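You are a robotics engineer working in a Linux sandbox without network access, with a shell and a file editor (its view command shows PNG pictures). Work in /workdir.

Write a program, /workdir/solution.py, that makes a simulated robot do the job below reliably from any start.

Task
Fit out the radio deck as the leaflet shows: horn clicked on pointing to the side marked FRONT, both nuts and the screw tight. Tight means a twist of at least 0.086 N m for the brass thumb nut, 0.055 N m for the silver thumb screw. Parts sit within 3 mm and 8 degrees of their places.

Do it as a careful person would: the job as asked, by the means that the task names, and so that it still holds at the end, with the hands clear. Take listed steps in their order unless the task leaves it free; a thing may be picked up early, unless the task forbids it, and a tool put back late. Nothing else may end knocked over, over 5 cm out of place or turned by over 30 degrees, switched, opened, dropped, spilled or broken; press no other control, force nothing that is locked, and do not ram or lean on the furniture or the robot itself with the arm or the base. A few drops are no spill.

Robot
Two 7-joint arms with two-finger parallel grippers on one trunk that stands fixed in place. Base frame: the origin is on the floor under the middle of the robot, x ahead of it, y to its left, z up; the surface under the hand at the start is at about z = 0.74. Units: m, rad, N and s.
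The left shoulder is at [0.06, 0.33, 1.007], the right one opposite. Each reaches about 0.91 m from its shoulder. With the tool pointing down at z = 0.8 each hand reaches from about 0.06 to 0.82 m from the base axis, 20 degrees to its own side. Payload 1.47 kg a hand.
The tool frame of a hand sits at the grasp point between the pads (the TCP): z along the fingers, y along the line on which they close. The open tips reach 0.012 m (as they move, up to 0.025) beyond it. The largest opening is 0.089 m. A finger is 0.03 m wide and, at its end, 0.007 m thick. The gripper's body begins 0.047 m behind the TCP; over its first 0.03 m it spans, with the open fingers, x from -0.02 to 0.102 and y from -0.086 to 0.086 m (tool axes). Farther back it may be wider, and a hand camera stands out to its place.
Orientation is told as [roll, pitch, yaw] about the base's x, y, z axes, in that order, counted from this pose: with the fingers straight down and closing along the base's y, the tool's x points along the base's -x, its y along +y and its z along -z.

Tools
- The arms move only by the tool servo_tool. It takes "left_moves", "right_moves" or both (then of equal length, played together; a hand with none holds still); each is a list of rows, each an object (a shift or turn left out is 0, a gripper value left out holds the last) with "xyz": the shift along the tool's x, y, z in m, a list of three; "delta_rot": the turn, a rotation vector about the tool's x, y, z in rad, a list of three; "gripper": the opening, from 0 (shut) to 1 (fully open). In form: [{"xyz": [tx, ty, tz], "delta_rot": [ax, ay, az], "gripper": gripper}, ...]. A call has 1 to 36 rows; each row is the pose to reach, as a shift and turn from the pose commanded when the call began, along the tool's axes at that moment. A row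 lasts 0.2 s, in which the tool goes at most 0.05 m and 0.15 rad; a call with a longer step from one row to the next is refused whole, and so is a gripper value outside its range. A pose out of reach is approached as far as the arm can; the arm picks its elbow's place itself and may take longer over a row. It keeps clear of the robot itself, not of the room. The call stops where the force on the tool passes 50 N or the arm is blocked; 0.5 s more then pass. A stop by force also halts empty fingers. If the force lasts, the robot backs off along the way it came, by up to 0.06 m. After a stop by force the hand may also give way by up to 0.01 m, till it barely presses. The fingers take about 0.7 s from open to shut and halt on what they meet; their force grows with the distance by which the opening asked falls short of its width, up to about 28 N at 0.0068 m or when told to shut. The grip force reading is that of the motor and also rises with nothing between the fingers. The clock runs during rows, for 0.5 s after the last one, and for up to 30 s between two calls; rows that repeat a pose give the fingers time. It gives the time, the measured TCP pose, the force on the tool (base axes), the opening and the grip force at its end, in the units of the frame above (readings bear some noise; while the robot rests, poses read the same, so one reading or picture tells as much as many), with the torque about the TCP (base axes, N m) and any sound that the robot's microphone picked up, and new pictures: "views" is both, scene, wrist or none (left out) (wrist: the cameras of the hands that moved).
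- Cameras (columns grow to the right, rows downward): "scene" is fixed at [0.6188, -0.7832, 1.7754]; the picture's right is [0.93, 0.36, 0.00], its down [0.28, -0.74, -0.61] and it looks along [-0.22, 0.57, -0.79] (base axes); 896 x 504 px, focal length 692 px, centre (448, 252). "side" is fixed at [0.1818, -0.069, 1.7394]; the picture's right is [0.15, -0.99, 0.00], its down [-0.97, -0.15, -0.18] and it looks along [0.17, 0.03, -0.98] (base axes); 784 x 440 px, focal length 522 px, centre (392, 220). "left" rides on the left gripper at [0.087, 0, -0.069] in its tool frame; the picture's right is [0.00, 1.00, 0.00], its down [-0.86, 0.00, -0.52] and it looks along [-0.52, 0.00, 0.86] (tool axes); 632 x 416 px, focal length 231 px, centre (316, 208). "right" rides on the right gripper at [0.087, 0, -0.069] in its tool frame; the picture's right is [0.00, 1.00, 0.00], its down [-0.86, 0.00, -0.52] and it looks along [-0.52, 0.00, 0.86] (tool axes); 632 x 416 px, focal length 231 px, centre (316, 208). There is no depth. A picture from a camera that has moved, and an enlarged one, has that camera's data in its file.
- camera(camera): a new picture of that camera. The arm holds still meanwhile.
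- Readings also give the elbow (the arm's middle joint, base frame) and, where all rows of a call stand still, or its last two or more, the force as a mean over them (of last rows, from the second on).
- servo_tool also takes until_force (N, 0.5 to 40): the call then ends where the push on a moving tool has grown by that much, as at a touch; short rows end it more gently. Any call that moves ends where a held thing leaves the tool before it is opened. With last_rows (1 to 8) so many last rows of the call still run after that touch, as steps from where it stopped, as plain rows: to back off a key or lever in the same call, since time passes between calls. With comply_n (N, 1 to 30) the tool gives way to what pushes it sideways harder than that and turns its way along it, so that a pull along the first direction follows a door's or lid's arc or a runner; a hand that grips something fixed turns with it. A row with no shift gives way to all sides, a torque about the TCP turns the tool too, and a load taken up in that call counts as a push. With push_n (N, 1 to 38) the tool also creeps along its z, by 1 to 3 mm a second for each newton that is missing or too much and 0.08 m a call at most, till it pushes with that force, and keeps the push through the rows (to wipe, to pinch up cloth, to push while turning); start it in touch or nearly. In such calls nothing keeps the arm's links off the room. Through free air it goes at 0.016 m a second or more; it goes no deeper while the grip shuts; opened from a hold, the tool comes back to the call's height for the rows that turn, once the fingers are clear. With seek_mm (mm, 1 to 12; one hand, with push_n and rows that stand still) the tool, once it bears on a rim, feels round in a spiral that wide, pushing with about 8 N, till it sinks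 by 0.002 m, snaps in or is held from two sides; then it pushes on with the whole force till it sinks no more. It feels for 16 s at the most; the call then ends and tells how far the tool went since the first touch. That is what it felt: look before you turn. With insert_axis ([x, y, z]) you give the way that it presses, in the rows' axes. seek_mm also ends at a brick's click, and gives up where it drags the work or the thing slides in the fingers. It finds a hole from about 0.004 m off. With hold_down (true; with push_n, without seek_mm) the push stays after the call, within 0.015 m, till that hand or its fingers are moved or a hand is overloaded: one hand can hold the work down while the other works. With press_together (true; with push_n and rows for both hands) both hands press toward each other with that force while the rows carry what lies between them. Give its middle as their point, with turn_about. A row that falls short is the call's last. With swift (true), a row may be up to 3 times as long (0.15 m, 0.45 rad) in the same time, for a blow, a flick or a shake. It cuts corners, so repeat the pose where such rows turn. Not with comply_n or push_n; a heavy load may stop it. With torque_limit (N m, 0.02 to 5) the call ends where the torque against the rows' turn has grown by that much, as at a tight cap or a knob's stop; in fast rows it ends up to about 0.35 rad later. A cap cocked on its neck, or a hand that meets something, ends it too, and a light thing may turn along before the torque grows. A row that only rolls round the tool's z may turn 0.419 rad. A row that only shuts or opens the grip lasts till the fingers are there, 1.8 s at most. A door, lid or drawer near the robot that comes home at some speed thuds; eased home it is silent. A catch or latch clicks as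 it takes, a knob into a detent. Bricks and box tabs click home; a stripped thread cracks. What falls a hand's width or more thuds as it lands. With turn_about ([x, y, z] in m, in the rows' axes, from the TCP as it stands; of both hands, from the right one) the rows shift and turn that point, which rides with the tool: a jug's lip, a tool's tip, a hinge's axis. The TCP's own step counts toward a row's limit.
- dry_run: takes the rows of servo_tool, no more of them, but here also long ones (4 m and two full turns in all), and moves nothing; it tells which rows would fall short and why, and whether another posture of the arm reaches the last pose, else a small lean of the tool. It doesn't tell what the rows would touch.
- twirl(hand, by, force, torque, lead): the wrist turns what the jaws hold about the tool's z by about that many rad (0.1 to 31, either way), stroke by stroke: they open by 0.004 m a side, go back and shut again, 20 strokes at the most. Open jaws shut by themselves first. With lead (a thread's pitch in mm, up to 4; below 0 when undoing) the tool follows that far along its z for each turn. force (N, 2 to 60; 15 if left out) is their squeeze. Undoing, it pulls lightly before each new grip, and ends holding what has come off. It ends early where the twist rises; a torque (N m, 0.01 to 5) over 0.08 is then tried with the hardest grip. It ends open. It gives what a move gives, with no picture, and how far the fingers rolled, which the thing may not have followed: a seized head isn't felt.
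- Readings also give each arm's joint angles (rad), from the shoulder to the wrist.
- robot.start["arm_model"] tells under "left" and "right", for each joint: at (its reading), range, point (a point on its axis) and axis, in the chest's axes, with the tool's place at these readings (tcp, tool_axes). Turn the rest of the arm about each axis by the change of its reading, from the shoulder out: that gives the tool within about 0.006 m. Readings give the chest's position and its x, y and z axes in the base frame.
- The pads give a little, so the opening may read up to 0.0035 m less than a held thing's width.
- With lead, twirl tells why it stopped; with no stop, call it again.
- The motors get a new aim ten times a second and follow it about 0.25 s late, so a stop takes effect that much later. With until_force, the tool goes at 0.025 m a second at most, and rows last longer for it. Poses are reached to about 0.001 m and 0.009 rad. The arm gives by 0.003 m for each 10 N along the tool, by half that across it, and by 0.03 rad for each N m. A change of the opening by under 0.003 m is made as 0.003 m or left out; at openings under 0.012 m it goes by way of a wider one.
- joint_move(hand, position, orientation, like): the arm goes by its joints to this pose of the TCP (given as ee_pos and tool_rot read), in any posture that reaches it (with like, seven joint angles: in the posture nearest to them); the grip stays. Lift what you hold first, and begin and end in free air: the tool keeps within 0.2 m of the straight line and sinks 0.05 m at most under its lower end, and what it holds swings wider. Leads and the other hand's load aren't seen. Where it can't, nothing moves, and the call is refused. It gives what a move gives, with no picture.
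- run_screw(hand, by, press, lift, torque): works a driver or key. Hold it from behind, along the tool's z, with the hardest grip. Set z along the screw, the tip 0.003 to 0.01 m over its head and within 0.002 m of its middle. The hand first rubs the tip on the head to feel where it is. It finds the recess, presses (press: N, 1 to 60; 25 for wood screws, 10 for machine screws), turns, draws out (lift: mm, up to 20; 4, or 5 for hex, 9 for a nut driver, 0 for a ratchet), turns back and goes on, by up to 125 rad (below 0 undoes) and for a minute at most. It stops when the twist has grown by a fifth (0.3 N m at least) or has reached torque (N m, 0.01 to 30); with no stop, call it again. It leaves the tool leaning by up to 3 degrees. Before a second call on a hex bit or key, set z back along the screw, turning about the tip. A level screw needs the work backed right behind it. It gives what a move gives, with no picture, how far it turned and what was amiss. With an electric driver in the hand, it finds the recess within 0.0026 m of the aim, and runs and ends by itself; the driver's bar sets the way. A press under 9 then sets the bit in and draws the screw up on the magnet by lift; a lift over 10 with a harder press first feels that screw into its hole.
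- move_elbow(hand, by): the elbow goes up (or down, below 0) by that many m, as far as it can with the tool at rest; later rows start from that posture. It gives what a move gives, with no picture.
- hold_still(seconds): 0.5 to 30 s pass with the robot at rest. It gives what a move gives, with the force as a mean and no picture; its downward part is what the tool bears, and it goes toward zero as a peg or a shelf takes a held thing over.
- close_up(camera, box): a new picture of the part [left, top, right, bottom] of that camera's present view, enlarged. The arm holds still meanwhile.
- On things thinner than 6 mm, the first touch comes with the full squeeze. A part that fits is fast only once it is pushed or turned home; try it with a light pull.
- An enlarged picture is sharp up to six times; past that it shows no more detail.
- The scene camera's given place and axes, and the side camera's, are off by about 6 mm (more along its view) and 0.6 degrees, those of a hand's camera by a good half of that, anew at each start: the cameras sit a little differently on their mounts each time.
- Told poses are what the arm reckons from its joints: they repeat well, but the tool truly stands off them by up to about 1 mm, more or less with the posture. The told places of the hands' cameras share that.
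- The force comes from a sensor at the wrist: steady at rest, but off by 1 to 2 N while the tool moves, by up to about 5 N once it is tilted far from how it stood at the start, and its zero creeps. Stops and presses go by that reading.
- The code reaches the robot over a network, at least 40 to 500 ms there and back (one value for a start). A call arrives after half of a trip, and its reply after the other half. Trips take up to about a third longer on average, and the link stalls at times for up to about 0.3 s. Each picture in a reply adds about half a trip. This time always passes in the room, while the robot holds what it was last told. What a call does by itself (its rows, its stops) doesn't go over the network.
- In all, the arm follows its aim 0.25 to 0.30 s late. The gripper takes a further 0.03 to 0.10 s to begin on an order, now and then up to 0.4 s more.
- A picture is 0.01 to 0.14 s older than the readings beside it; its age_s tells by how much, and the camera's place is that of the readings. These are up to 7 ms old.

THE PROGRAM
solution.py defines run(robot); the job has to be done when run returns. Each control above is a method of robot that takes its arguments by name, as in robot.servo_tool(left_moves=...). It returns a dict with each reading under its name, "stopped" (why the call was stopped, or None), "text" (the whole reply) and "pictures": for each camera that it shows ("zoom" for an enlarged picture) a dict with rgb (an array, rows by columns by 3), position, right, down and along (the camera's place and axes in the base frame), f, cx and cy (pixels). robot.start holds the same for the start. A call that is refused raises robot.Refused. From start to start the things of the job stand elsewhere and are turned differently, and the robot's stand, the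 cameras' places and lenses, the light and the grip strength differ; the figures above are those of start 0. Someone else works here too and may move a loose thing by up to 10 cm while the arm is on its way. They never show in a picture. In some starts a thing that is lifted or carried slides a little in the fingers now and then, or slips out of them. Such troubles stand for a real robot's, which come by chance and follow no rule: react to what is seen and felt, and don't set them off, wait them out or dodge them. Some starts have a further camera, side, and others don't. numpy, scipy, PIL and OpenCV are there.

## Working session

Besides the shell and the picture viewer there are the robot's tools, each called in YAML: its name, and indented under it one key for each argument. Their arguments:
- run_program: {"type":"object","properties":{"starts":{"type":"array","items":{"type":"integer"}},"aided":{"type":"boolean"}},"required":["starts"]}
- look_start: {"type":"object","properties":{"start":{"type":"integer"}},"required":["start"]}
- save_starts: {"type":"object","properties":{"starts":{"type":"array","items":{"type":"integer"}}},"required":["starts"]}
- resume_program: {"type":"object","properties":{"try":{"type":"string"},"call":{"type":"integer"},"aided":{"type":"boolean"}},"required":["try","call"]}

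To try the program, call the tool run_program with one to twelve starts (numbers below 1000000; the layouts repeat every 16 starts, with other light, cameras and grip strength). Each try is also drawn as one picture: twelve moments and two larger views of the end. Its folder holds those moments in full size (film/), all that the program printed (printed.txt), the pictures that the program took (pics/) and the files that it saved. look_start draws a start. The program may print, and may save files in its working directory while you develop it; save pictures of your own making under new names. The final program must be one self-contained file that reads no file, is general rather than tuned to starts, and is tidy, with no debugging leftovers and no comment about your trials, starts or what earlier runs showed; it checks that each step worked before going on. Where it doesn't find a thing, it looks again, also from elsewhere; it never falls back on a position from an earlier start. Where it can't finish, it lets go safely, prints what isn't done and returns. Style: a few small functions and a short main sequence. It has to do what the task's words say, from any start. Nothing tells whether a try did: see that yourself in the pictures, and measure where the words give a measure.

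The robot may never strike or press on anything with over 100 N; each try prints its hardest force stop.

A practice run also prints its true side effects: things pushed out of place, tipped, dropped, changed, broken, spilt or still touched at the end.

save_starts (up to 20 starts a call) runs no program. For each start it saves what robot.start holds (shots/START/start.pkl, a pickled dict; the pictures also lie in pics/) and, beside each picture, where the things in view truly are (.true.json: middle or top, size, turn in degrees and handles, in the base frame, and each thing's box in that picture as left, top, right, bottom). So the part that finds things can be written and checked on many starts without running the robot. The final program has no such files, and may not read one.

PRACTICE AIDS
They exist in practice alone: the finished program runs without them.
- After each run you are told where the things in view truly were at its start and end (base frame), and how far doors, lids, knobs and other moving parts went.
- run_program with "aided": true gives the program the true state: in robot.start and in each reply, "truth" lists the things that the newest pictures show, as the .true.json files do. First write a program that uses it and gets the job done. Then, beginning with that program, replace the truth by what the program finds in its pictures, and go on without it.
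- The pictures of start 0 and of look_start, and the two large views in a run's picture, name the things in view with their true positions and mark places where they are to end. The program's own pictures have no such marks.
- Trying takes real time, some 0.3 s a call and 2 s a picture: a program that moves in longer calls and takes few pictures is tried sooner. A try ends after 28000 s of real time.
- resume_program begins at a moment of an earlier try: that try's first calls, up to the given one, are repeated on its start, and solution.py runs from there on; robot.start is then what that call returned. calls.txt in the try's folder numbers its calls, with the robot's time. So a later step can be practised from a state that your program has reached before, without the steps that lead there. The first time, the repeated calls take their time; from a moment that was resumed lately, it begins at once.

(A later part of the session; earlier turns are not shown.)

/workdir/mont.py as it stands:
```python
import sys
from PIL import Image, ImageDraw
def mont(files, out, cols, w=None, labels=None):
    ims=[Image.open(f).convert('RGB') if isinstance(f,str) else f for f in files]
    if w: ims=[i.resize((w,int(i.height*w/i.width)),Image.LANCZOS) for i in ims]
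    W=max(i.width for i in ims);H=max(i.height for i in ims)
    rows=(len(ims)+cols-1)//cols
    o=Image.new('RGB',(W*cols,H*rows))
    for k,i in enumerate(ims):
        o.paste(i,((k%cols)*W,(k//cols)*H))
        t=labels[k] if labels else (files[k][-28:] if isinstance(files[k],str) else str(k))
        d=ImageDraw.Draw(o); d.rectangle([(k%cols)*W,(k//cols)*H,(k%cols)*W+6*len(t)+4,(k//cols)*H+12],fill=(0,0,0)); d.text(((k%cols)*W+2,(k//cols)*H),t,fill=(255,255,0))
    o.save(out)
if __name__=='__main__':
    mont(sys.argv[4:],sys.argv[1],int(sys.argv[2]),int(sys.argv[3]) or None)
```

View /workdir/v/a.png

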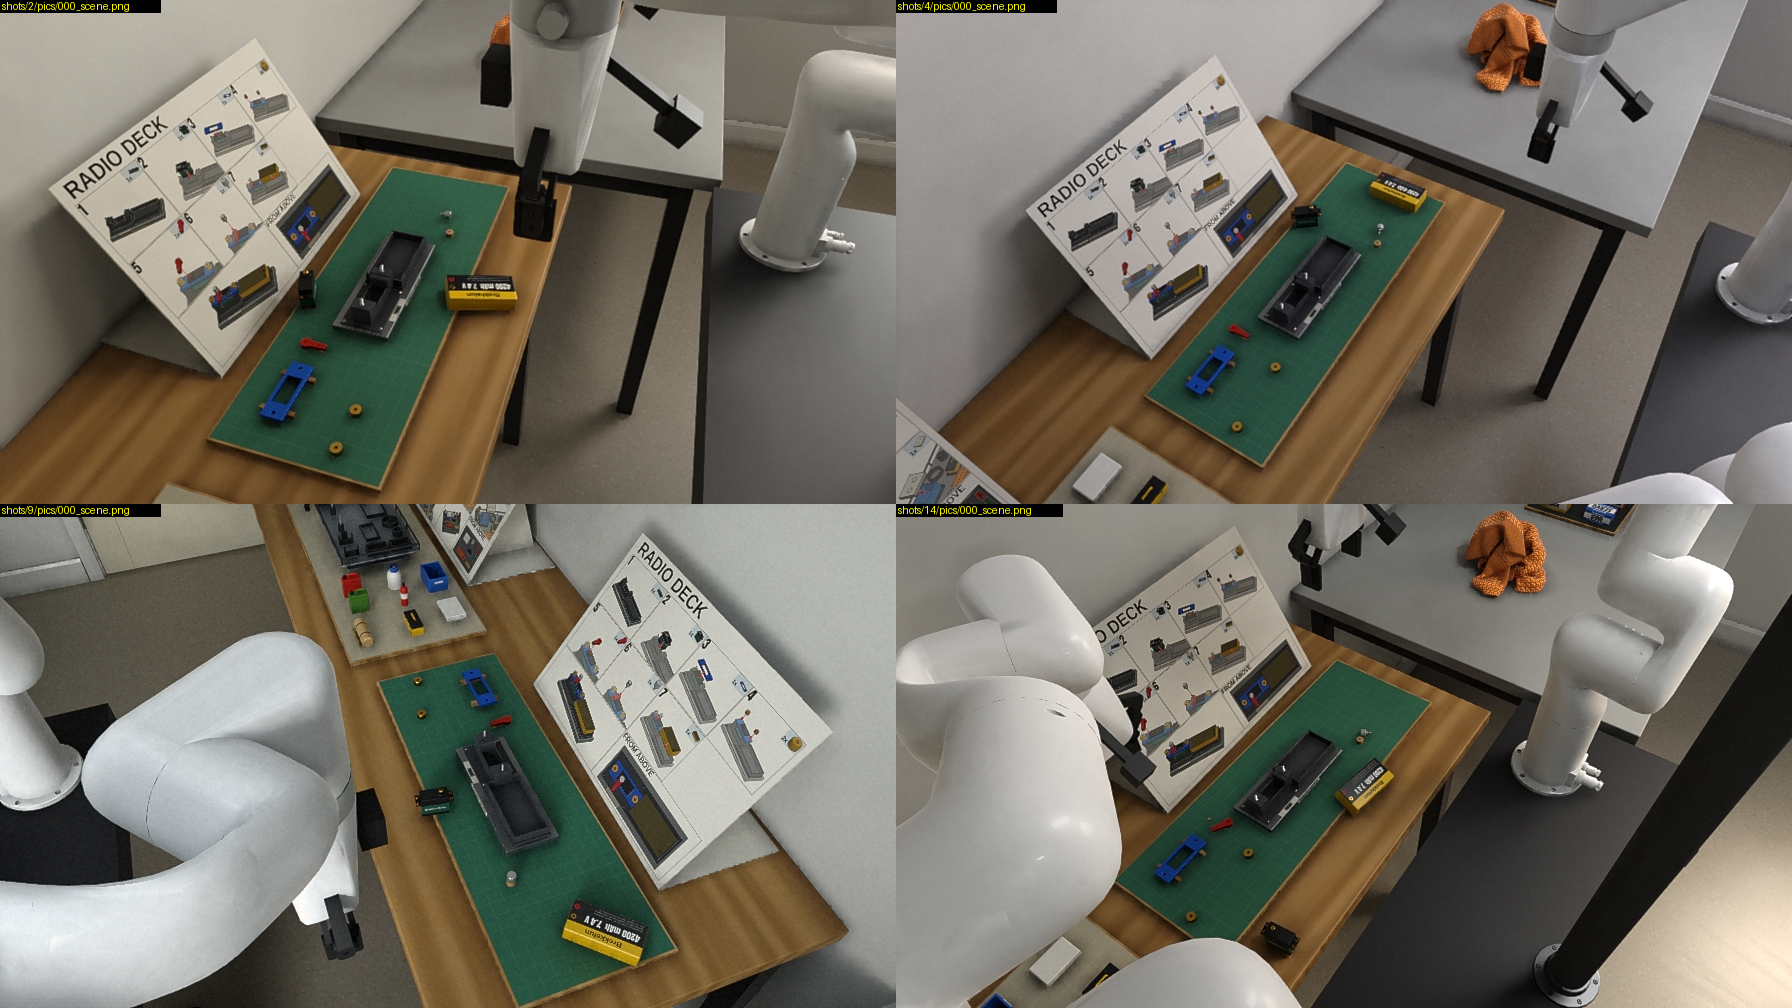

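View /workdir/v/b.png

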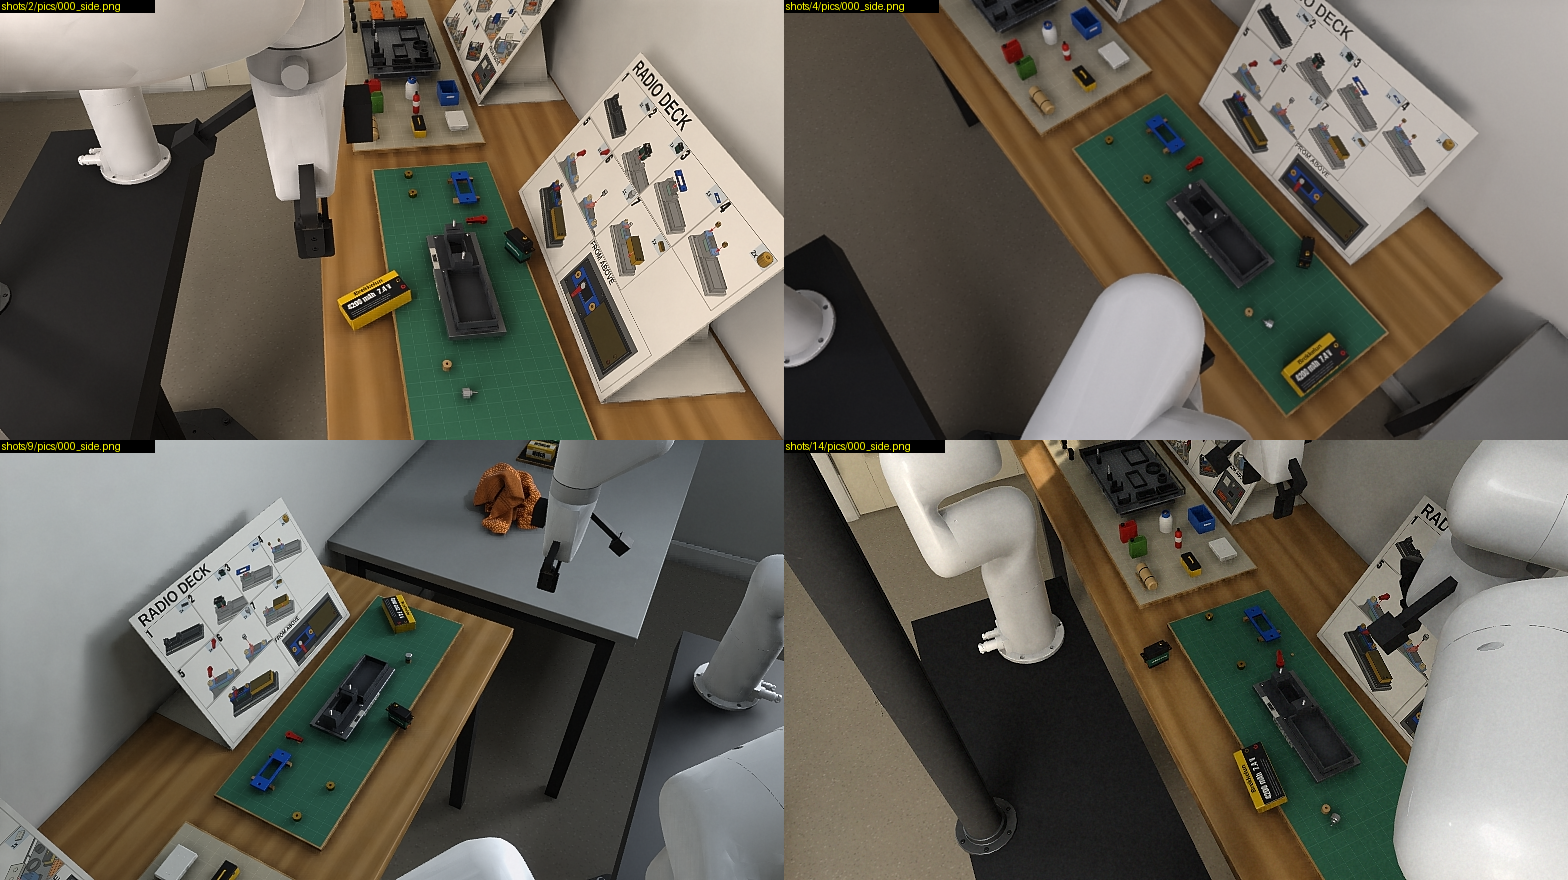

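```bash
cd /workdir; cat > solution.py <<'E'
def run(robot):
    for b in ([50,100,200,250],[150,60,300,210],[150,190,300,340],[230,140,370,280],[320,220,460,345],[240,330,380,460]):
        r=robot.close_up(camera='scene', box=b)
        p=r['pictures']['zoom']
        print({k:(v.shape if k=='rgb' else v) for k,v in p.items()})
    print(r['text'])
E
```

```text
(no output)
```

run_program:
  starts: [2]
  aided: true

```text
start 2: the program ran to its end; ended at 2 s after 6 calls; force stops 0; side effects: none; picture: runs/002_start2/film.png
truly, at the start (base frame, m): new steering servo middle [0.708, 0.004, 0.772], turned 113.0 degrees; blue servo clamp middle [0.655, 0.166, 0.76], turned -90.0 degrees; yellow hard pack middle [0.476, -0.071, 0.759], turned 23.0 degrees; brass thumb nut middle [0.565, 0.22, 0.754], turned -90.0 degrees; brass thumb nut middle [0.565, 0.165, 0.754], turned -90.0 degrees; red servo horn middle [0.661, 0.085, 0.754], turned -90.0 degrees; silver thumb screw middle [0.581, -0.234, 0.756], turned -23.0 degrees; radio deck middle [0.61, -0.05, 0.778], turned -90.0 degrees; green parts board middle [0.61, -0.05, 0.749], turned -90.0 degrees; beige tent roll middle [0.512, 0.37, 0.761], turned -90.0 degrees
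truly, at the end (base frame, m): new steering servo middle [0.708, 0.004, 0.772], turned 113.0 degrees; blue servo clamp middle [0.655, 0.166, 0.76], turned -90.0 degrees; yellow hard pack middle [0.476, -0.071, 0.759], turned 23.0 degrees; brass thumb nut middle [0.565, 0.22, 0.754], turned -90.0 degrees; brass thumb nut middle [0.565, 0.165, 0.754], turned -90.0 degrees; red servo horn middle [0.661, 0.085, 0.754], turned -90.0 degrees; silver thumb screw middle [0.581, -0.234, 0.756], turned -23.0 degrees; radio deck middle [0.61, -0.05, 0.778], turned -90.0 degrees; green parts board middle [0.61, -0.05, 0.749], turned -90.0 degrees; beige tent roll middle [0.512, 0.37, 0.761], turned -90.0 degrees
{'position': array([0.298 , 0.5897, 1.4236]), 'right': array([-0.951 , -0.3091,  0.    ]), 'down': array([-0.2012,  0.619 , -0.7592]), 'along': array([ 0.2347, -0.722 , -0.6509]), 'f': 2256.0, 'cx': 1505.3, 'cy': 510.7, 'age_s': 0.119, 'rgb': (504, 896, 3)}
{'position': array([0.298 , 0.5897, 1.4236]), 'right': array([-0.951 , -0.3091,  0.    ]), 'down': array([-0.2012,  0.619 , -0.7592]), 'along': array([ 0.2347, -0.722 , -0.6509]), 'f': 2256.0, 'cx': 1197.3, 'cy': 645.1, 'age_s': 0.112, 'rgb': (504, 896, 3)}
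{'position': array([0.298 , 0.5897, 1.4236]), 'right': array([-0.951 , -0.3091,  0.    ]), 'down': array([-0.2012,  0.619 , -0.7592]), 'along': array([ 0.2347, -0.722 , -0.6509]), 'f': 2256.0, 'cx': 1197.3, 'cy': 208.3, 'age_s': 0.119, 'rgb': (504, 896, 3)}
{'position': array([0.298 , 0.5897, 1.4236]), 'right': array([-0.951 , -0.3091,  0.    ]), 'down': array([-0.2012,  0.619 , -0.7592]), 'along': array([ 0.2347, -0.722 , -0.6509]), 'f': 2417.2, 'cx': 980.8, 'cy': 403.2, 'age_s': 0.133, 'rgb': (504, 896, 3)}
{'position': array([0.298 , 0.5897, 1.4236]), 'right': array([-0.951 , -0.3091,  0.    ]), 'down': array([-0.2012,  0.619 , -0.7592]), 'along': array([ 0.2347, -0.722 , -0.6509]), 'f': 2707.2, 'cx': 681.9, 'cy': 129.0, 'age_s': 0.136, 'rgb': (504, 896, 3)}
{'position': array([0.298 , 0.5897, 1.4236]), 'right': array([-0.951 , -0.3091,  0.    ]), 'down': array([-0.2012,  0.619 , -0.7592]), 'along': array([ 0.2347, -0.722 , -0.6509]), 'f': 2603.1, 'cx': 983.0, 'cy': -302.4, 'age_s': 0.116, 'rgb': (504, 896, 3)}
3.88 times; it has an f, cx and cy of its own
```

```bash
cd /workdir; ls -R runs/002_start2; cat runs/002_start2/calls.txt; python3 mont.py v/a.png 2 0 runs/002_start2/pics/*zoom*.png
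```

```text
runs/002_start2:
calls.txt
film
film.png
pics
printed.txt
solution.py

runs/002_start2/film:
00_0s.png
01_0s.png
02_0s.png
03_0s.png
04_0s.png
05_0s.png
06_2s.png
07_2s.png
08_2s.png
09_2s.png
10_2s.png
11_2s.png

runs/002_start2/pics:
000_left.json
000_left.png
000_right.json
000_right.png
000_scene.json
000_scene.png
000_side.json
000_side.png
001_zoom.json
001_zoom.png
002_zoom.json
002_zoom.png
003_zoom.json
003_zoom.png
004_zoom.json
004_zoom.png
005_zoom.json
005_zoom.png
006_zoom.json
006_zoom.png
1 0.2 s close_up
2 0.5 s close_up
3 0.9 s close_up
4 1.2 s close_up
5 1.6 s close_up
6 2.0 s close_up
```

View /workdir/v/a.png

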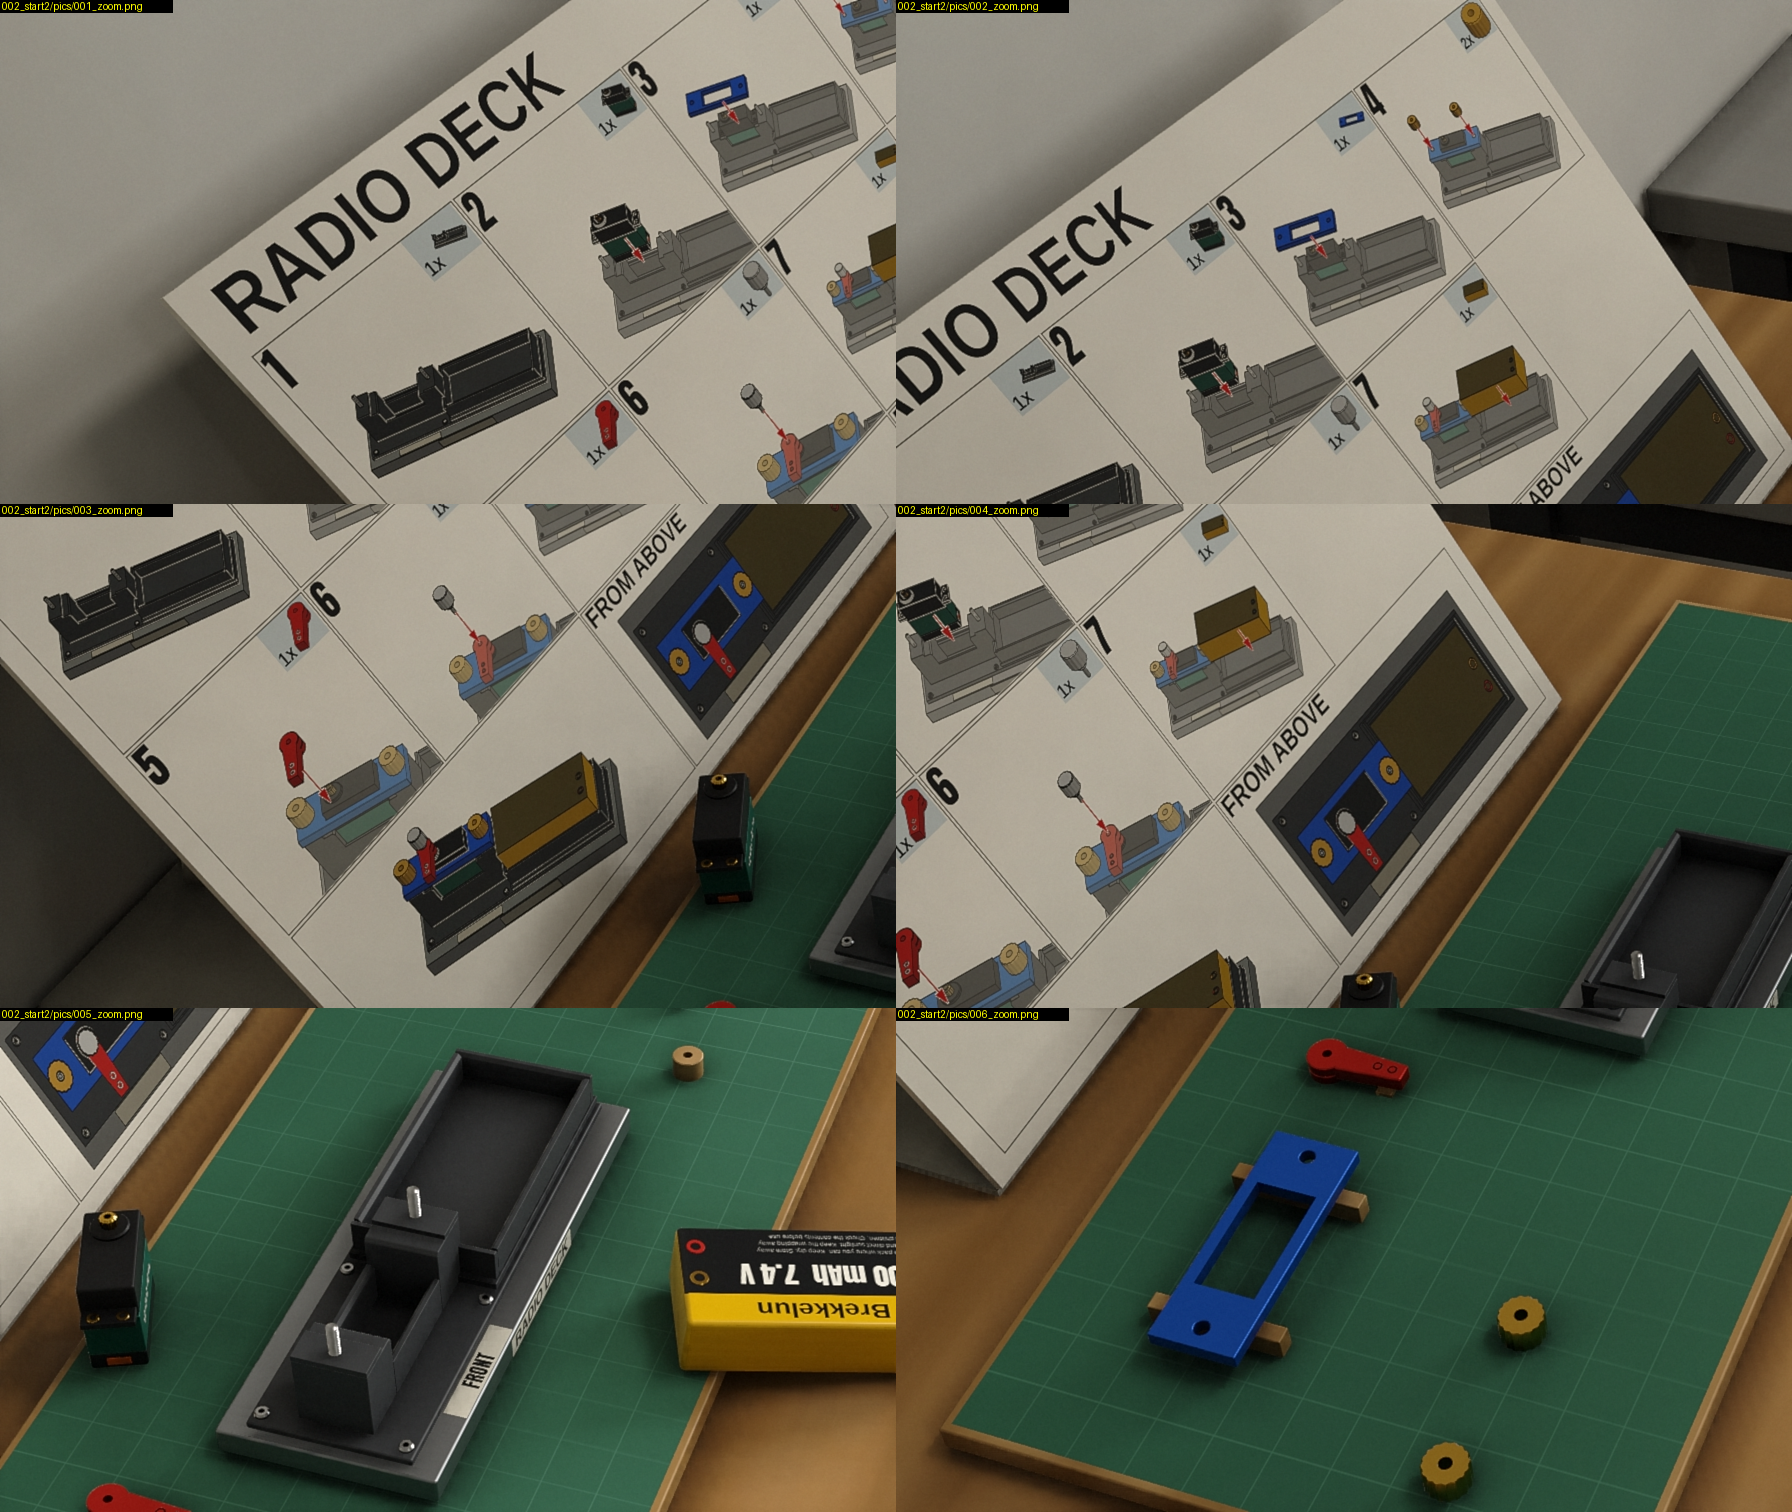

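View /workdir/runs/002_start2/film.png

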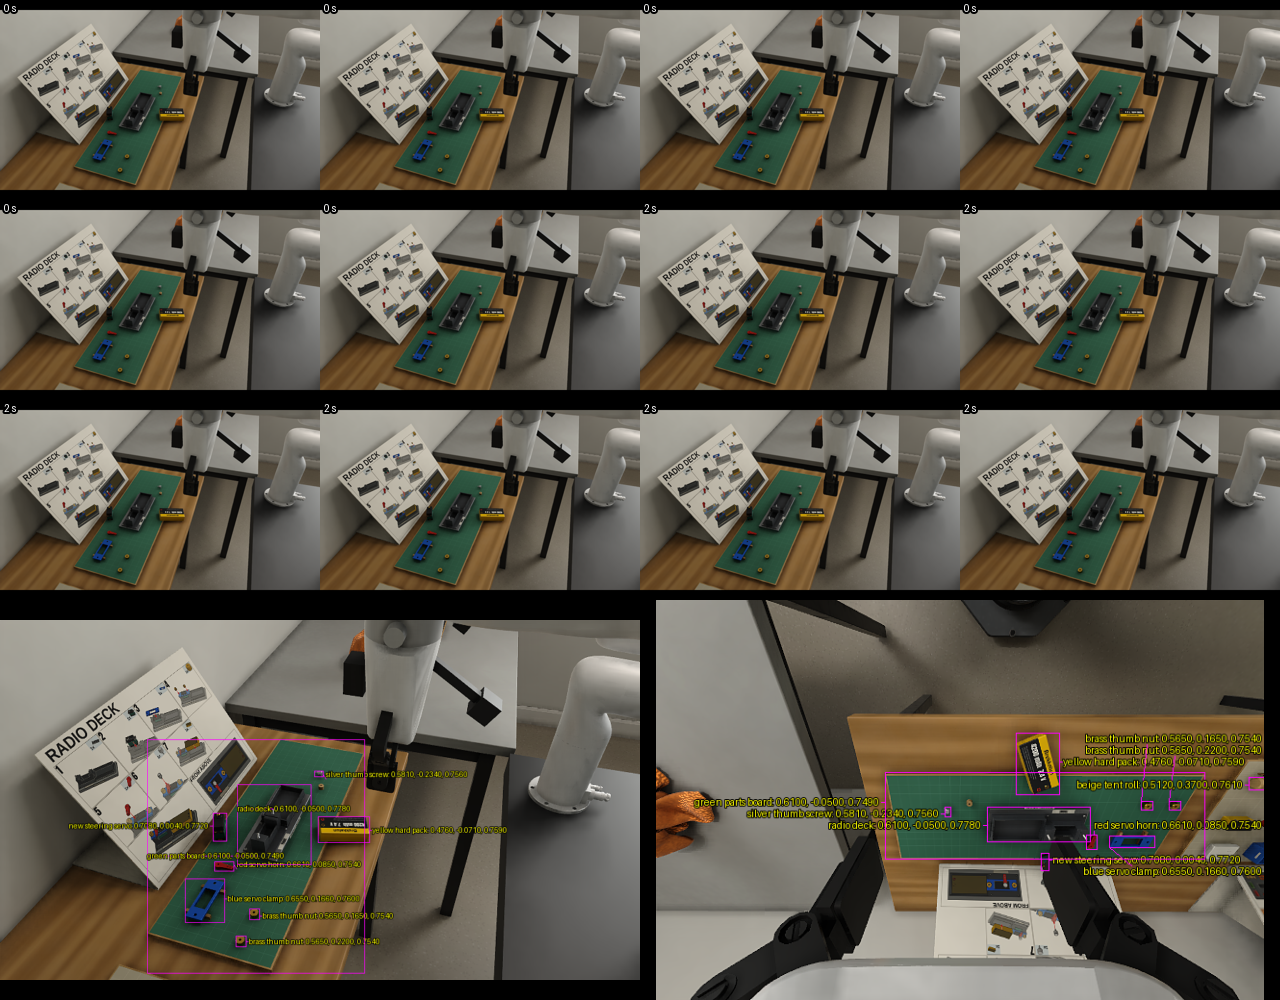

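```bash
cd /workdir; cat > show2.py <<'E'
import pickle, json, numpy as np
from scipy.spatial.transform import Rotation as Ro
np.set_printoptions(precision=4,suppress=True,linewidth=200)
R0=np.diag([-1.,1,-1])
for s in range(16):
    d=pickle.load(open(f'shots/{s}/start.pkl','rb'))
    for h in ('left','right'):
        m=d['arm_model'][h]; p=d['pictures'][h]
        R=Ro.from_euler('xyz',d[h+'_tool_rot']).as_matrix()@R0
        t=R.T@(p['position']-d[h+'_ee_pos'])
        A=R.T@np.array([p['right'],p['down'],p['along']]).T
        print(s,h,m['point'][0],t,A[:,2],A[:,0],p['f'],p['rgb'].shape, np.array(m['at']).round(2))
E
python3 show2.py; python3 -c "import cv2,scipy,numpy;print(cv2.__version__,scipy.__version__,numpy.__version__)"; pip list 2>/dev/null | head -40
```

```text
0 left [0.06, 0.33, 0.0] [ 0.0859  0.     -0.0689] [-0.5175 -0.0001  0.8557] [-0.0017  1.     -0.001 ] 230.8 (416, 632, 3) [ 0.47 -0.1   0.04  2.01  0.01  1.22 -2.63]
0 right [0.06, -0.33, 0.0] [ 0.087  -0.0004 -0.0703] [-0.5163 -0.0004  0.8564] [-0.0008  1.      0.0001] 230.8 (416, 632, 3) [ 1.32 -0.7  -0.75  2.16 -0.46  1.53 -2.42]
1 left [0.06, 0.33, 0.0] [ 0.0865  0.0008 -0.069 ] [-0.5172  0.0013  0.8558] [ 0.0013  1.     -0.0006] 230.8 (416, 632, 3) [ 0.48 -0.1   0.04  1.95  0.    1.29 -2.63]
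1 right [0.06, -0.33, 0.0] [ 0.0863 -0.0004 -0.07  ] [-0.5169  0.0015  0.8561] [ 0.0014  1.     -0.0009] 230.8 (416, 632, 3) [-1.14 -0.7   0.85  2.2   0.5   1.46  2.67]
2 left [0.06, 0.33, 0.0] [ 0.0858  0.0002 -0.0688] [-0.5171  0.0005  0.8559] [ 0.0005  1.     -0.0003] 230.8 (416, 632, 3) [ 1.06 -0.39 -0.38  2.04 -0.14  1.47 -2.42]
2 right [0.06, -0.33, 0.0] [ 0.0866 -0.0007 -0.0702] [-0.5178  0.0009  0.8554] [ 0.0002  1.     -0.0008] 230.8 (416, 632, 3) [ 1.39 -0.58 -0.81  2.12 -0.41  1.45 -2.42]
3 left [0.06, 0.33, 0.0] [ 0.0866 -0.0006 -0.0692] [-0.518  -0.0003  0.8554] [-0.0015  1.     -0.0005] 230.8 (416, 632, 3) [ 0.26  0.06  0.27  1.63 -0.02  1.46 -2.61]
3 right [0.06, -0.33, 0.0] [ 0.0872  0.0003 -0.0698] [-0.5182  0.0006  0.8553] [-0.0003  1.     -0.0009] 230.8 (416, 632, 3) [ 1.71 -0.76 -1.17  2.08 -0.69  1.44 -2.37]
4 left [0.06, 0.33, 0.0] [ 0.0861  0.0002 -0.0692] [-0.5178  0.0015  0.8555] [ 0.0023  1.     -0.0003] 230.8 (416, 632, 3) [-0.65  0.14 -0.06  1.8   0.01  1.2   2.43]
4 right [0.06, -0.33, 0.0] [ 0.087  -0.0007 -0.0704] [-0.517   0.0007  0.856 ] [0.0016 1.     0.0001] 230.8 (416, 632, 3) [ 1.49 -0.41 -0.88  2.02 -0.32  1.4  -2.44]
5 left [0.06, 0.33, 0.0] [ 0.0861 -0.     -0.0688] [-0.5193  0.0012  0.8546] [ 0.0008  1.     -0.0009] 230.8 (416, 632, 3) [ 0.68 -0.3  -0.26  2.13 -0.08  1.31 -2.69]
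5 right [0.06, -0.33, 0.0] [ 0.0871 -0.0005 -0.0702] [-0.518   0.0008  0.8554] [ 0.0009  1.     -0.0005] 230.8 (416, 632, 3) [ 1.38 -0.6  -0.81  2.16 -0.43  1.43 -2.41]
6 left [0.06, 0.33, 0.0] [ 0.0874 -0.0001 -0.0687] [-0.5159  0.0001  0.8567] [-0.0016  1.     -0.0011] 230.8 (416, 632, 3) [ 0.47  0.01  0.12  1.93 -0.    1.19 -2.55]
6 right [0.06, -0.33, 0.0] [ 0.0864  0.0009 -0.0704] [-0.516   0.0004  0.8566] [-0.0009  1.     -0.001 ] 230.8 (416, 632, 3) [-1.12 -0.65  0.82  2.09  0.46  1.53  2.71]
7 left [0.06, 0.33, 0.0] [ 0.0859 -0.0004 -0.069 ] [-0.5164  0.0003  0.8564] [ 0.0004  1.     -0.0002] 230.8 (416, 632, 3) [ 0.67  0.21  0.06  1.46 -0.01  1.48 -2.41]
7 right [0.06, -0.33, 0.0] [ 0.0873 -0.0005 -0.0699] [-0.517  -0.0005  0.856 ] [-0.0011  1.     -0.0001] 230.8 (416, 632, 3) [-1.09 -0.59  0.49  2.11  0.27  1.56  2.47]
8 left [0.06, 0.33, 0.0] [ 0.0871  0.0003 -0.0691] [-0.5171  0.0011  0.8559] [ 0.0008  1.     -0.0008] 230.8 (416, 632, 3) [ 1.07 -0.47 -0.4   2.09 -0.18  1.49 -2.42]
8 right [0.06, -0.33, 0.0] [ 0.0862  0.0003 -0.0698] [-0.5176  0.0001  0.8557] [0.0004 1.     0.0002] 230.8 (416, 632, 3) [ 1.39 -0.56 -0.85  2.2  -0.42  1.35 -2.42]
9 left [0.06, 0.33, 0.0] [ 0.0874 -0.0004 -0.069 ] [-0.5179 -0.0019  0.8554] [-0.0008  1.      0.0017] 230.8 (416, 632, 3) [-0.93 -0.27  0.14  2.09  0.04  1.32  2.34]
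9 right [0.06, -0.33, 0.0] [ 0.0865  0.0005 -0.0698] [-0.5174 -0.0013  0.8557] [-0.0003  1.      0.0013] 230.8 (416, 632, 3) [ 1.42 -0.48 -0.87  2.18 -0.38  1.3  -2.43]
10 left [0.06, 0.33, 0.0] [ 0.0876  0.0003 -0.0687] [-0.5178 -0.0009  0.8555] [0.0005 1.     0.0014] 230.8 (416, 632, 3) [ 0.7  -0.2  -0.23  2.08 -0.05  1.26 -2.65]
10 right [0.06, -0.33, 0.0] [ 0.0856  0.0003 -0.0694] [-0.5176 -0.0009  0.8556] [-0.0004  1.      0.0007] 230.8 (416, 632, 3) [ 1.4  -0.55 -0.85  2.19 -0.41  1.35 -2.42]
11 left [0.06, 0.33, 0.0] [ 0.0867 -0.0007 -0.0685] [-0.5168 -0.0022  0.8561] [-0.0019  1.      0.0015] 230.8 (416, 632, 3) [ 0.33  0.34  0.37  1.43 -0.12  1.4  -2.44]
11 right [0.06, -0.33, 0.0] [ 0.0875  0.0007 -0.0706] [-0.5177 -0.0006  0.8556] [0.     1.     0.0007] 230.8 (416, 632, 3) [-1.23 -0.43  0.75  2.04  0.29  1.43  2.57]
12 left [0.06, 0.33, 0.0] [ 0.0864 -0.0009 -0.0688] [-0.5175  0.0008  0.8556] [ 0.0003  1.     -0.0007] 230.8 (416, 632, 3) [ 0.7  -0.22 -0.23  2.1  -0.05  1.26 -2.66]
12 right [0.06, -0.33, 0.0] [ 0.0873  0.0008 -0.0704] [-0.5176  0.0011  0.8557] [ 0.0005  1.     -0.0011] 230.8 (416, 632, 3) [ 1.12 -0.5  -0.44  2.09 -0.21  1.52 -2.4 ]
13 left [0.06, 0.33, 0.0] [ 0.0862  0.0004 -0.0689] [-0.5175 -0.0005  0.8556] [0.0002 1.     0.0007] 230.8 (416, 632, 3) [ 0.49 -0.05  0.06  1.96  0.    1.23 -2.59]
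13 right [0.06, -0.33, 0.0] [ 0.0866 -0.0009 -0.0699] [-0.5178 -0.0011  0.8555] [0.     1.     0.0013] 230.8 (416, 632, 3) [ 1.29 -0.77 -0.7   2.12 -0.47  1.65 -2.43]
14 left [0.06, 0.33, 0.0] [ 0.0857 -0.0001 -0.0688] [-0.5168  0.0008  0.8561] [ 0.0014  1.     -0.0001] 230.8 (416, 632, 3) [ 1.35 -0.37 -0.95  2.11 -0.31  1.27 -2.6 ]
14 right [0.06, -0.33, 0.0] [ 0.0875 -0.0004 -0.0703] [-0.5165 -0.0003  0.8562] [-0.0003  1.      0.0002] 230.8 (416, 632, 3) [ 1.41 -0.53 -0.79  2.   -0.37  1.53 -2.44]
15 left [0.06, 0.33, 0.0] [ 0.0871 -0.0006 -0.0691] [-0.5181 -0.0007  0.8552] [-0.0009  1.      0.0004] 230.8 (416, 632, 3) [ 0.56 -0.15  0.14  1.81  0.02  1.47 -2.45]
15 right [0.06, -0.33, 0.0] [ 0.0868  0.0007 -0.0701] [-0.519  -0.0014  0.8548] [-0.0014  1.      0.0008] 230.8 (416, 632, 3) [ 1.8  -0.62 -1.5   1.78 -0.62  1.44 -2.73]
4.12.0 1.16.1 2.3.5
```

```bash
cd /workdir; mkdir -p x; cat > x/lib0.py <<'E'
import numpy as np, pickle, os
from scipy.spatial.transform import Rotation as Ro
np.set_printoptions(precision=4,suppress=True,linewidth=200)
R0=np.diag([-1.,1,-1])
def rv(v): return Ro.from_rotvec(v).as_matrix()
def lg(R): return Ro.from_matrix(R).as_rotvec()
def down(yaw): return rv([0,0,yaw])@R0
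LOG=[]
class Arm:
    def __init__(s,robot,h):
        s.r=robot;s.h=h;s.last=robot.start
    def g(s,k): return np.array(s.last[s.h+'_'+k])
    @property
    def p(s): return s.g('ee_pos')
    @property
    def R(s): return Ro.from_euler('xyz',s.g('tool_rot')).as_matrix()@R0
    def rows(s,rows,**kw):
        s.last=s.r.servo_tool(**{s.h+'_moves':rows},**kw)
        if s.last['stopped']: print('STOP',s.last['stopped'])
        return s.last
    def go(s,p=None,R=None,step=0.04,grip=None,hold=0,**kw):
        p=s.p if p is None else np.array(p,float); R=s.R if R is None else R
        d=s.R.T@(p-s.p); w=lg(s.R.T@R)
        n=int(max(1,np.ceil(np.linalg.norm(d)/step),np.ceil(np.linalg.norm(w)/0.14)))
        rows=[dict(xyz=(d*k/n).tolist(),delta_rot=(w*k/n).tolist()) for k in range(1,n+1)]
        rows+= [dict(rows[-1]) for _ in range(hold)]
        if grip is not None: rows[0]['gripper']=grip
        return s.rows(rows,**kw)
    def grip(s,v,n=2): return s.rows([dict(gripper=v)]*n)
    def state(s,t=''):
        print(t,'t',s.last['time'],'p',s.p,'rot',s.g('tool_rot'),'F',s.g('force'),'T',s.g('ft_torque'),'w',s.g('grip_width'),s.g('grip_force'),'q7',s.g('joint angles')[6])
    def rec(s,r,key,tag):
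        pic=dict(r['pictures'][key]); pic['tag']=tag; pic['hand']=s.h
        for k in ('ee_pos','tool_rot','joint angles','grip_width'): pic[k]=np.array(s.last[s.h+'_'+k])
        LOG.append(pic); return pic
    def cam(s,tag=''):
        s.pic=s.rec(s.r.camera(camera=s.h),s.h,tag); return s.pic
    def zoom(s,P,rad,tag='',fresh=False):
        c=s.cam('full') if fresh else s.pic
        uv,z=proj(c,P); h=max(208/6,c['f']*rad/z); w=h*632/416
        u=np.clip(uv[0],w,632-w); v=np.clip(uv[1],h,416-h)
        return s.rec(s.r.close_up(camera=s.h,box=[int(u-w),int(v-h),int(u+w),int(v+h)]),'zoom',tag)
def proj(c,P):
    d=np.array(P)-c['position']; z=d@c['along']
    return np.array([c['cx']+c['f']*(d@c['right'])/z,c['cy']+c['f']*(d@c['down'])/z]).T,z
def dump(): pickle.dump(LOG,open('log.pkl','wb'))
E
cat > x/e1.py <<'E'
def run(robot):
    print(os.getcwd())
    L=Arm(robot,'left');Rr=Arm(robot,'right')
    Rr.go([0.35,-0.42,1.0],down(0))
    L.go([0.46,0.01,0.90],down(0)); L.state()
    print(L.last['text'])
    for yaw in (0,-0.8,-1.57,-2.4,-3.14):
        L.go([0.46,0.01,0.87],down(yaw)); L.state()
        c=L.cam('full'); print(L.R.T@(c['position']-L.p), L.R.T@c['along'],L.R.T@c['right'])
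        L.zoom([0.46,0.005,0.785],0.04,'well')
        L.zoom([0.46,-0.05,0.77],0.09,'deck')
    dump()
E
cat x/lib0.py x/e1.py > solution.py
```

```text
(no output)
```

run_program:
  starts: [0]
  aided: true

```text
start 0: the program ran to its end; ended at 11 s after 22 calls; force stops 0; side effects: none; picture: runs/003_start0/film.png
truly, at the start (base frame, m): new steering servo middle [0.325, -0.147, 0.766], turned -177.0 degrees; blue servo clamp middle [0.505, 0.166, 0.76], turned -90.0 degrees; yellow hard pack middle [0.55, -0.174, 0.762], turned 82.0 degrees; brass thumb nut middle [0.415, 0.22, 0.754], turned -90.0 degrees; brass thumb nut middle [0.414, 0.149, 0.754], turned 91.0 degrees; red servo horn middle [0.511, 0.085, 0.754], turned -90.0 degrees; silver thumb screw middle [0.398, -0.248, 0.756], turned 48.0 degrees; radio deck middle [0.46, -0.05, 0.778], turned -90.0 degrees; green parts board middle [0.46, -0.05, 0.749], turned -90.0 degrees; yellow tool chest middle [0.455, 0.365, 0.764], turned -90.0 degrees; radio deck leaflet middle [0.697, -0.101, 0.873], turned -90.0 degrees; beige tent roll middle [0.362, 0.37, 0.761], turned -90.0 degrees; white cool box lid middle [0.535, 0.38, 0.757], turned -90.0 degrees; red fire extinguisher middle [0.46, 0.435, 0.774], turned -90.0 degrees; green jerry can middle [0.375, 0.448, 0.774], turned -90.0 degrees
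truly, at the end (base frame, m): new steering servo middle [0.325, -0.147, 0.766], turned -177.0 degrees; blue servo clamp middle [0.505, 0.166, 0.76], turned -90.0 degrees; yellow hard pack middle [0.55, -0.174, 0.762], turned 82.0 degrees; brass thumb nut middle [0.415, 0.22, 0.754], turned -90.0 degrees; brass thumb nut middle [0.414, 0.149, 0.754], turned 91.0 degrees; red servo horn middle [0.511, 0.085, 0.754], turned -90.0 degrees; silver thumb screw middle [0.398, -0.248, 0.756], turned 48.0 degrees; radio deck middle [0.46, -0.05, 0.778], turned -90.0 degrees; green parts board middle [0.46, -0.05, 0.749], turned -90.0 degrees; radio deck leaflet middle [0.697, -0.101, 0.873], turned -90.0 degrees; yellow tool chest middle [0.455, 0.365, 0.764], turned -90.0 degrees; beige tent roll middle [0.362, 0.37, 0.761], turned -90.0 degrees; white cool box lid middle [0.535, 0.38, 0.757], turned -90.0 degrees; red fire extinguisher middle [0.46, 0.435, 0.774], turned -90.0 degrees
/workdir/runs/003_start0
 t 3.1 p [0.4597 0.0099 0.9004] rot [0.    0.002 0.004] F [ 0.  -0.2 -0.1] T [ 0.03 -0.01  0.  ] w 0.0887 0.1 q7 -2.442
time: 3.1
left_ee_pos: [0.4597, 0.0099, 0.9004]
left_tool_rot: [0.0, 0.002, 0.004]
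left_force: [0.0, -0.2, -0.1]
left_ft_torque: [0.03, -0.01, 0.0]
left_grip_width: 0.0887
left_grip_force: 0.1
left_joint angles: [0.553, 0.211, 0.127, 1.979, -0.031, 0.953, -2.442]
left_elbow: [0.152, 0.2649, 1.2821]
right_ee_pos: [0.3494, -0.4203, 0.9997]
right_tool_rot: [0.0, 0.0, 0.0]
right_force: [0.4, -0.1, 0.0]
right_ft_torque: [0.02, 0.08, 0.0]
right_grip_width: 0.0887
right_grip_force: 0.0
right_joint angles: [0.976, -1.105, -0.845, 2.417, -0.733, 1.628, -2.686]
right_elbow: [-0.0459, -0.556, 1.17]
left joints allow a turn about the tool's z of: [0.698, -5.585]
chest position: [-0.0001, 0.0001, 1.007]
chest axes: [[1.0, 0.0, 0.0], [0.0, 1.0, 0.0], [0.0, 0.0, 1.0]]
 t 3.9 p [0.4603 0.0094 0.8698] rot [-0.003 -0.002 -0.007] F [0.1 0.  0.2] T [0.   0.03 0.01] w 0.0887 0.1 q7 -2.445
[ 0.0859  0.0004 -0.0688] [-0.5162  0.0001  0.8564] [-0.0009  1.     -0.0007]
 t 6.2 p [0.46   0.01   0.8695] rot [ 0.004  0.004 -0.799] F [ 0.2 -0.3  0. ] T [0.03 0.02 0.01] w 0.0887 0.1 q7 -3.058
[ 0.0864  0.0008 -0.0684] [-0.5173 -0.0009  0.8557] [-0.0013  1.      0.0001]
 t 8.6 p [0.4602 0.0108 0.8706] rot [ 0.    -0.005 -1.403] F [-0.1 -0.1  0. ] T [ 0.   -0.01  0.01] w 0.0887 0.1 q7 -3.06
[ 0.0865  0.0008 -0.0686] [-0.5156 -0.001   0.8569] [-0.0025  1.     -0.0004]
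 t 9.7 p [0.4596 0.0105 0.8704] rot [ 0.    -0.004 -1.405] F [-0.1  0.   0. ] T [0.   0.   0.01] w 0.0887 0.0 q7 -3.06
[ 0.0866  0.0009 -0.0687] [-0.5153 -0.0004  0.8571] [-0.0016  1.     -0.0005]
 t 10.9 p [0.4596 0.0105 0.8704] rot [ 0.    -0.004 -1.405] F [-0.1  0.   0.1] T [ 0.01 -0.01  0.01] w 0.0887 0.1 q7 -3.06
[ 0.0866  0.0009 -0.0687] [-0.5153 -0.0005  0.8571] [-0.0016  1.     -0.0004]
```

```bash
cd /workdir; ls runs/003_start0/pics | grep png; python3 mont.py v/a.png 3 0 runs/003_start0/pics/00{1,2,3,7,8,9}*.png
```

```text
000_left.png
000_right.png
000_scene.png
000_side.png
004_left.png
005_zoom.png
006_zoom.png
009_left.png
010_zoom.png
011_zoom.png
013_left.png
014_zoom.png
015_zoom.png
017_left.png
018_zoom.png
019_zoom.png
021_left.png
022_zoom.png
023_zoom.pngTraceback (most recent call last):
  File "/workdir/mont.py", line 15, in <module>
    mont(sys.argv[4:],sys.argv[1],int(sys.argv[2]),int(sys.argv[3]) or None)
    ~~~~^^^^^^^^^^^^^^^^^^^^^^^^^^^^^^^^^^^^^^^^^^^^^^^^^^^^^^^^^^^^^^^^^^^^
  File "/workdir/mont.py", line 4, in mont
    ims=[Image.open(f).convert('RGB') if isinstance(f,str) else f for f in files]
         ~~~~~~~~~~^^^
    fp = builtins.open(filename, "rb")
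FileNotFoundError: [Errno 2] No such file or directory: 'runs/003_start0/pics/001*.png'
```

```bash
cd /workdir; python3 mont.py v/a.png 3 0 runs/003_start0/pics/0{04,05,06,13,14,15}*.png
```

```text
(no output)
```

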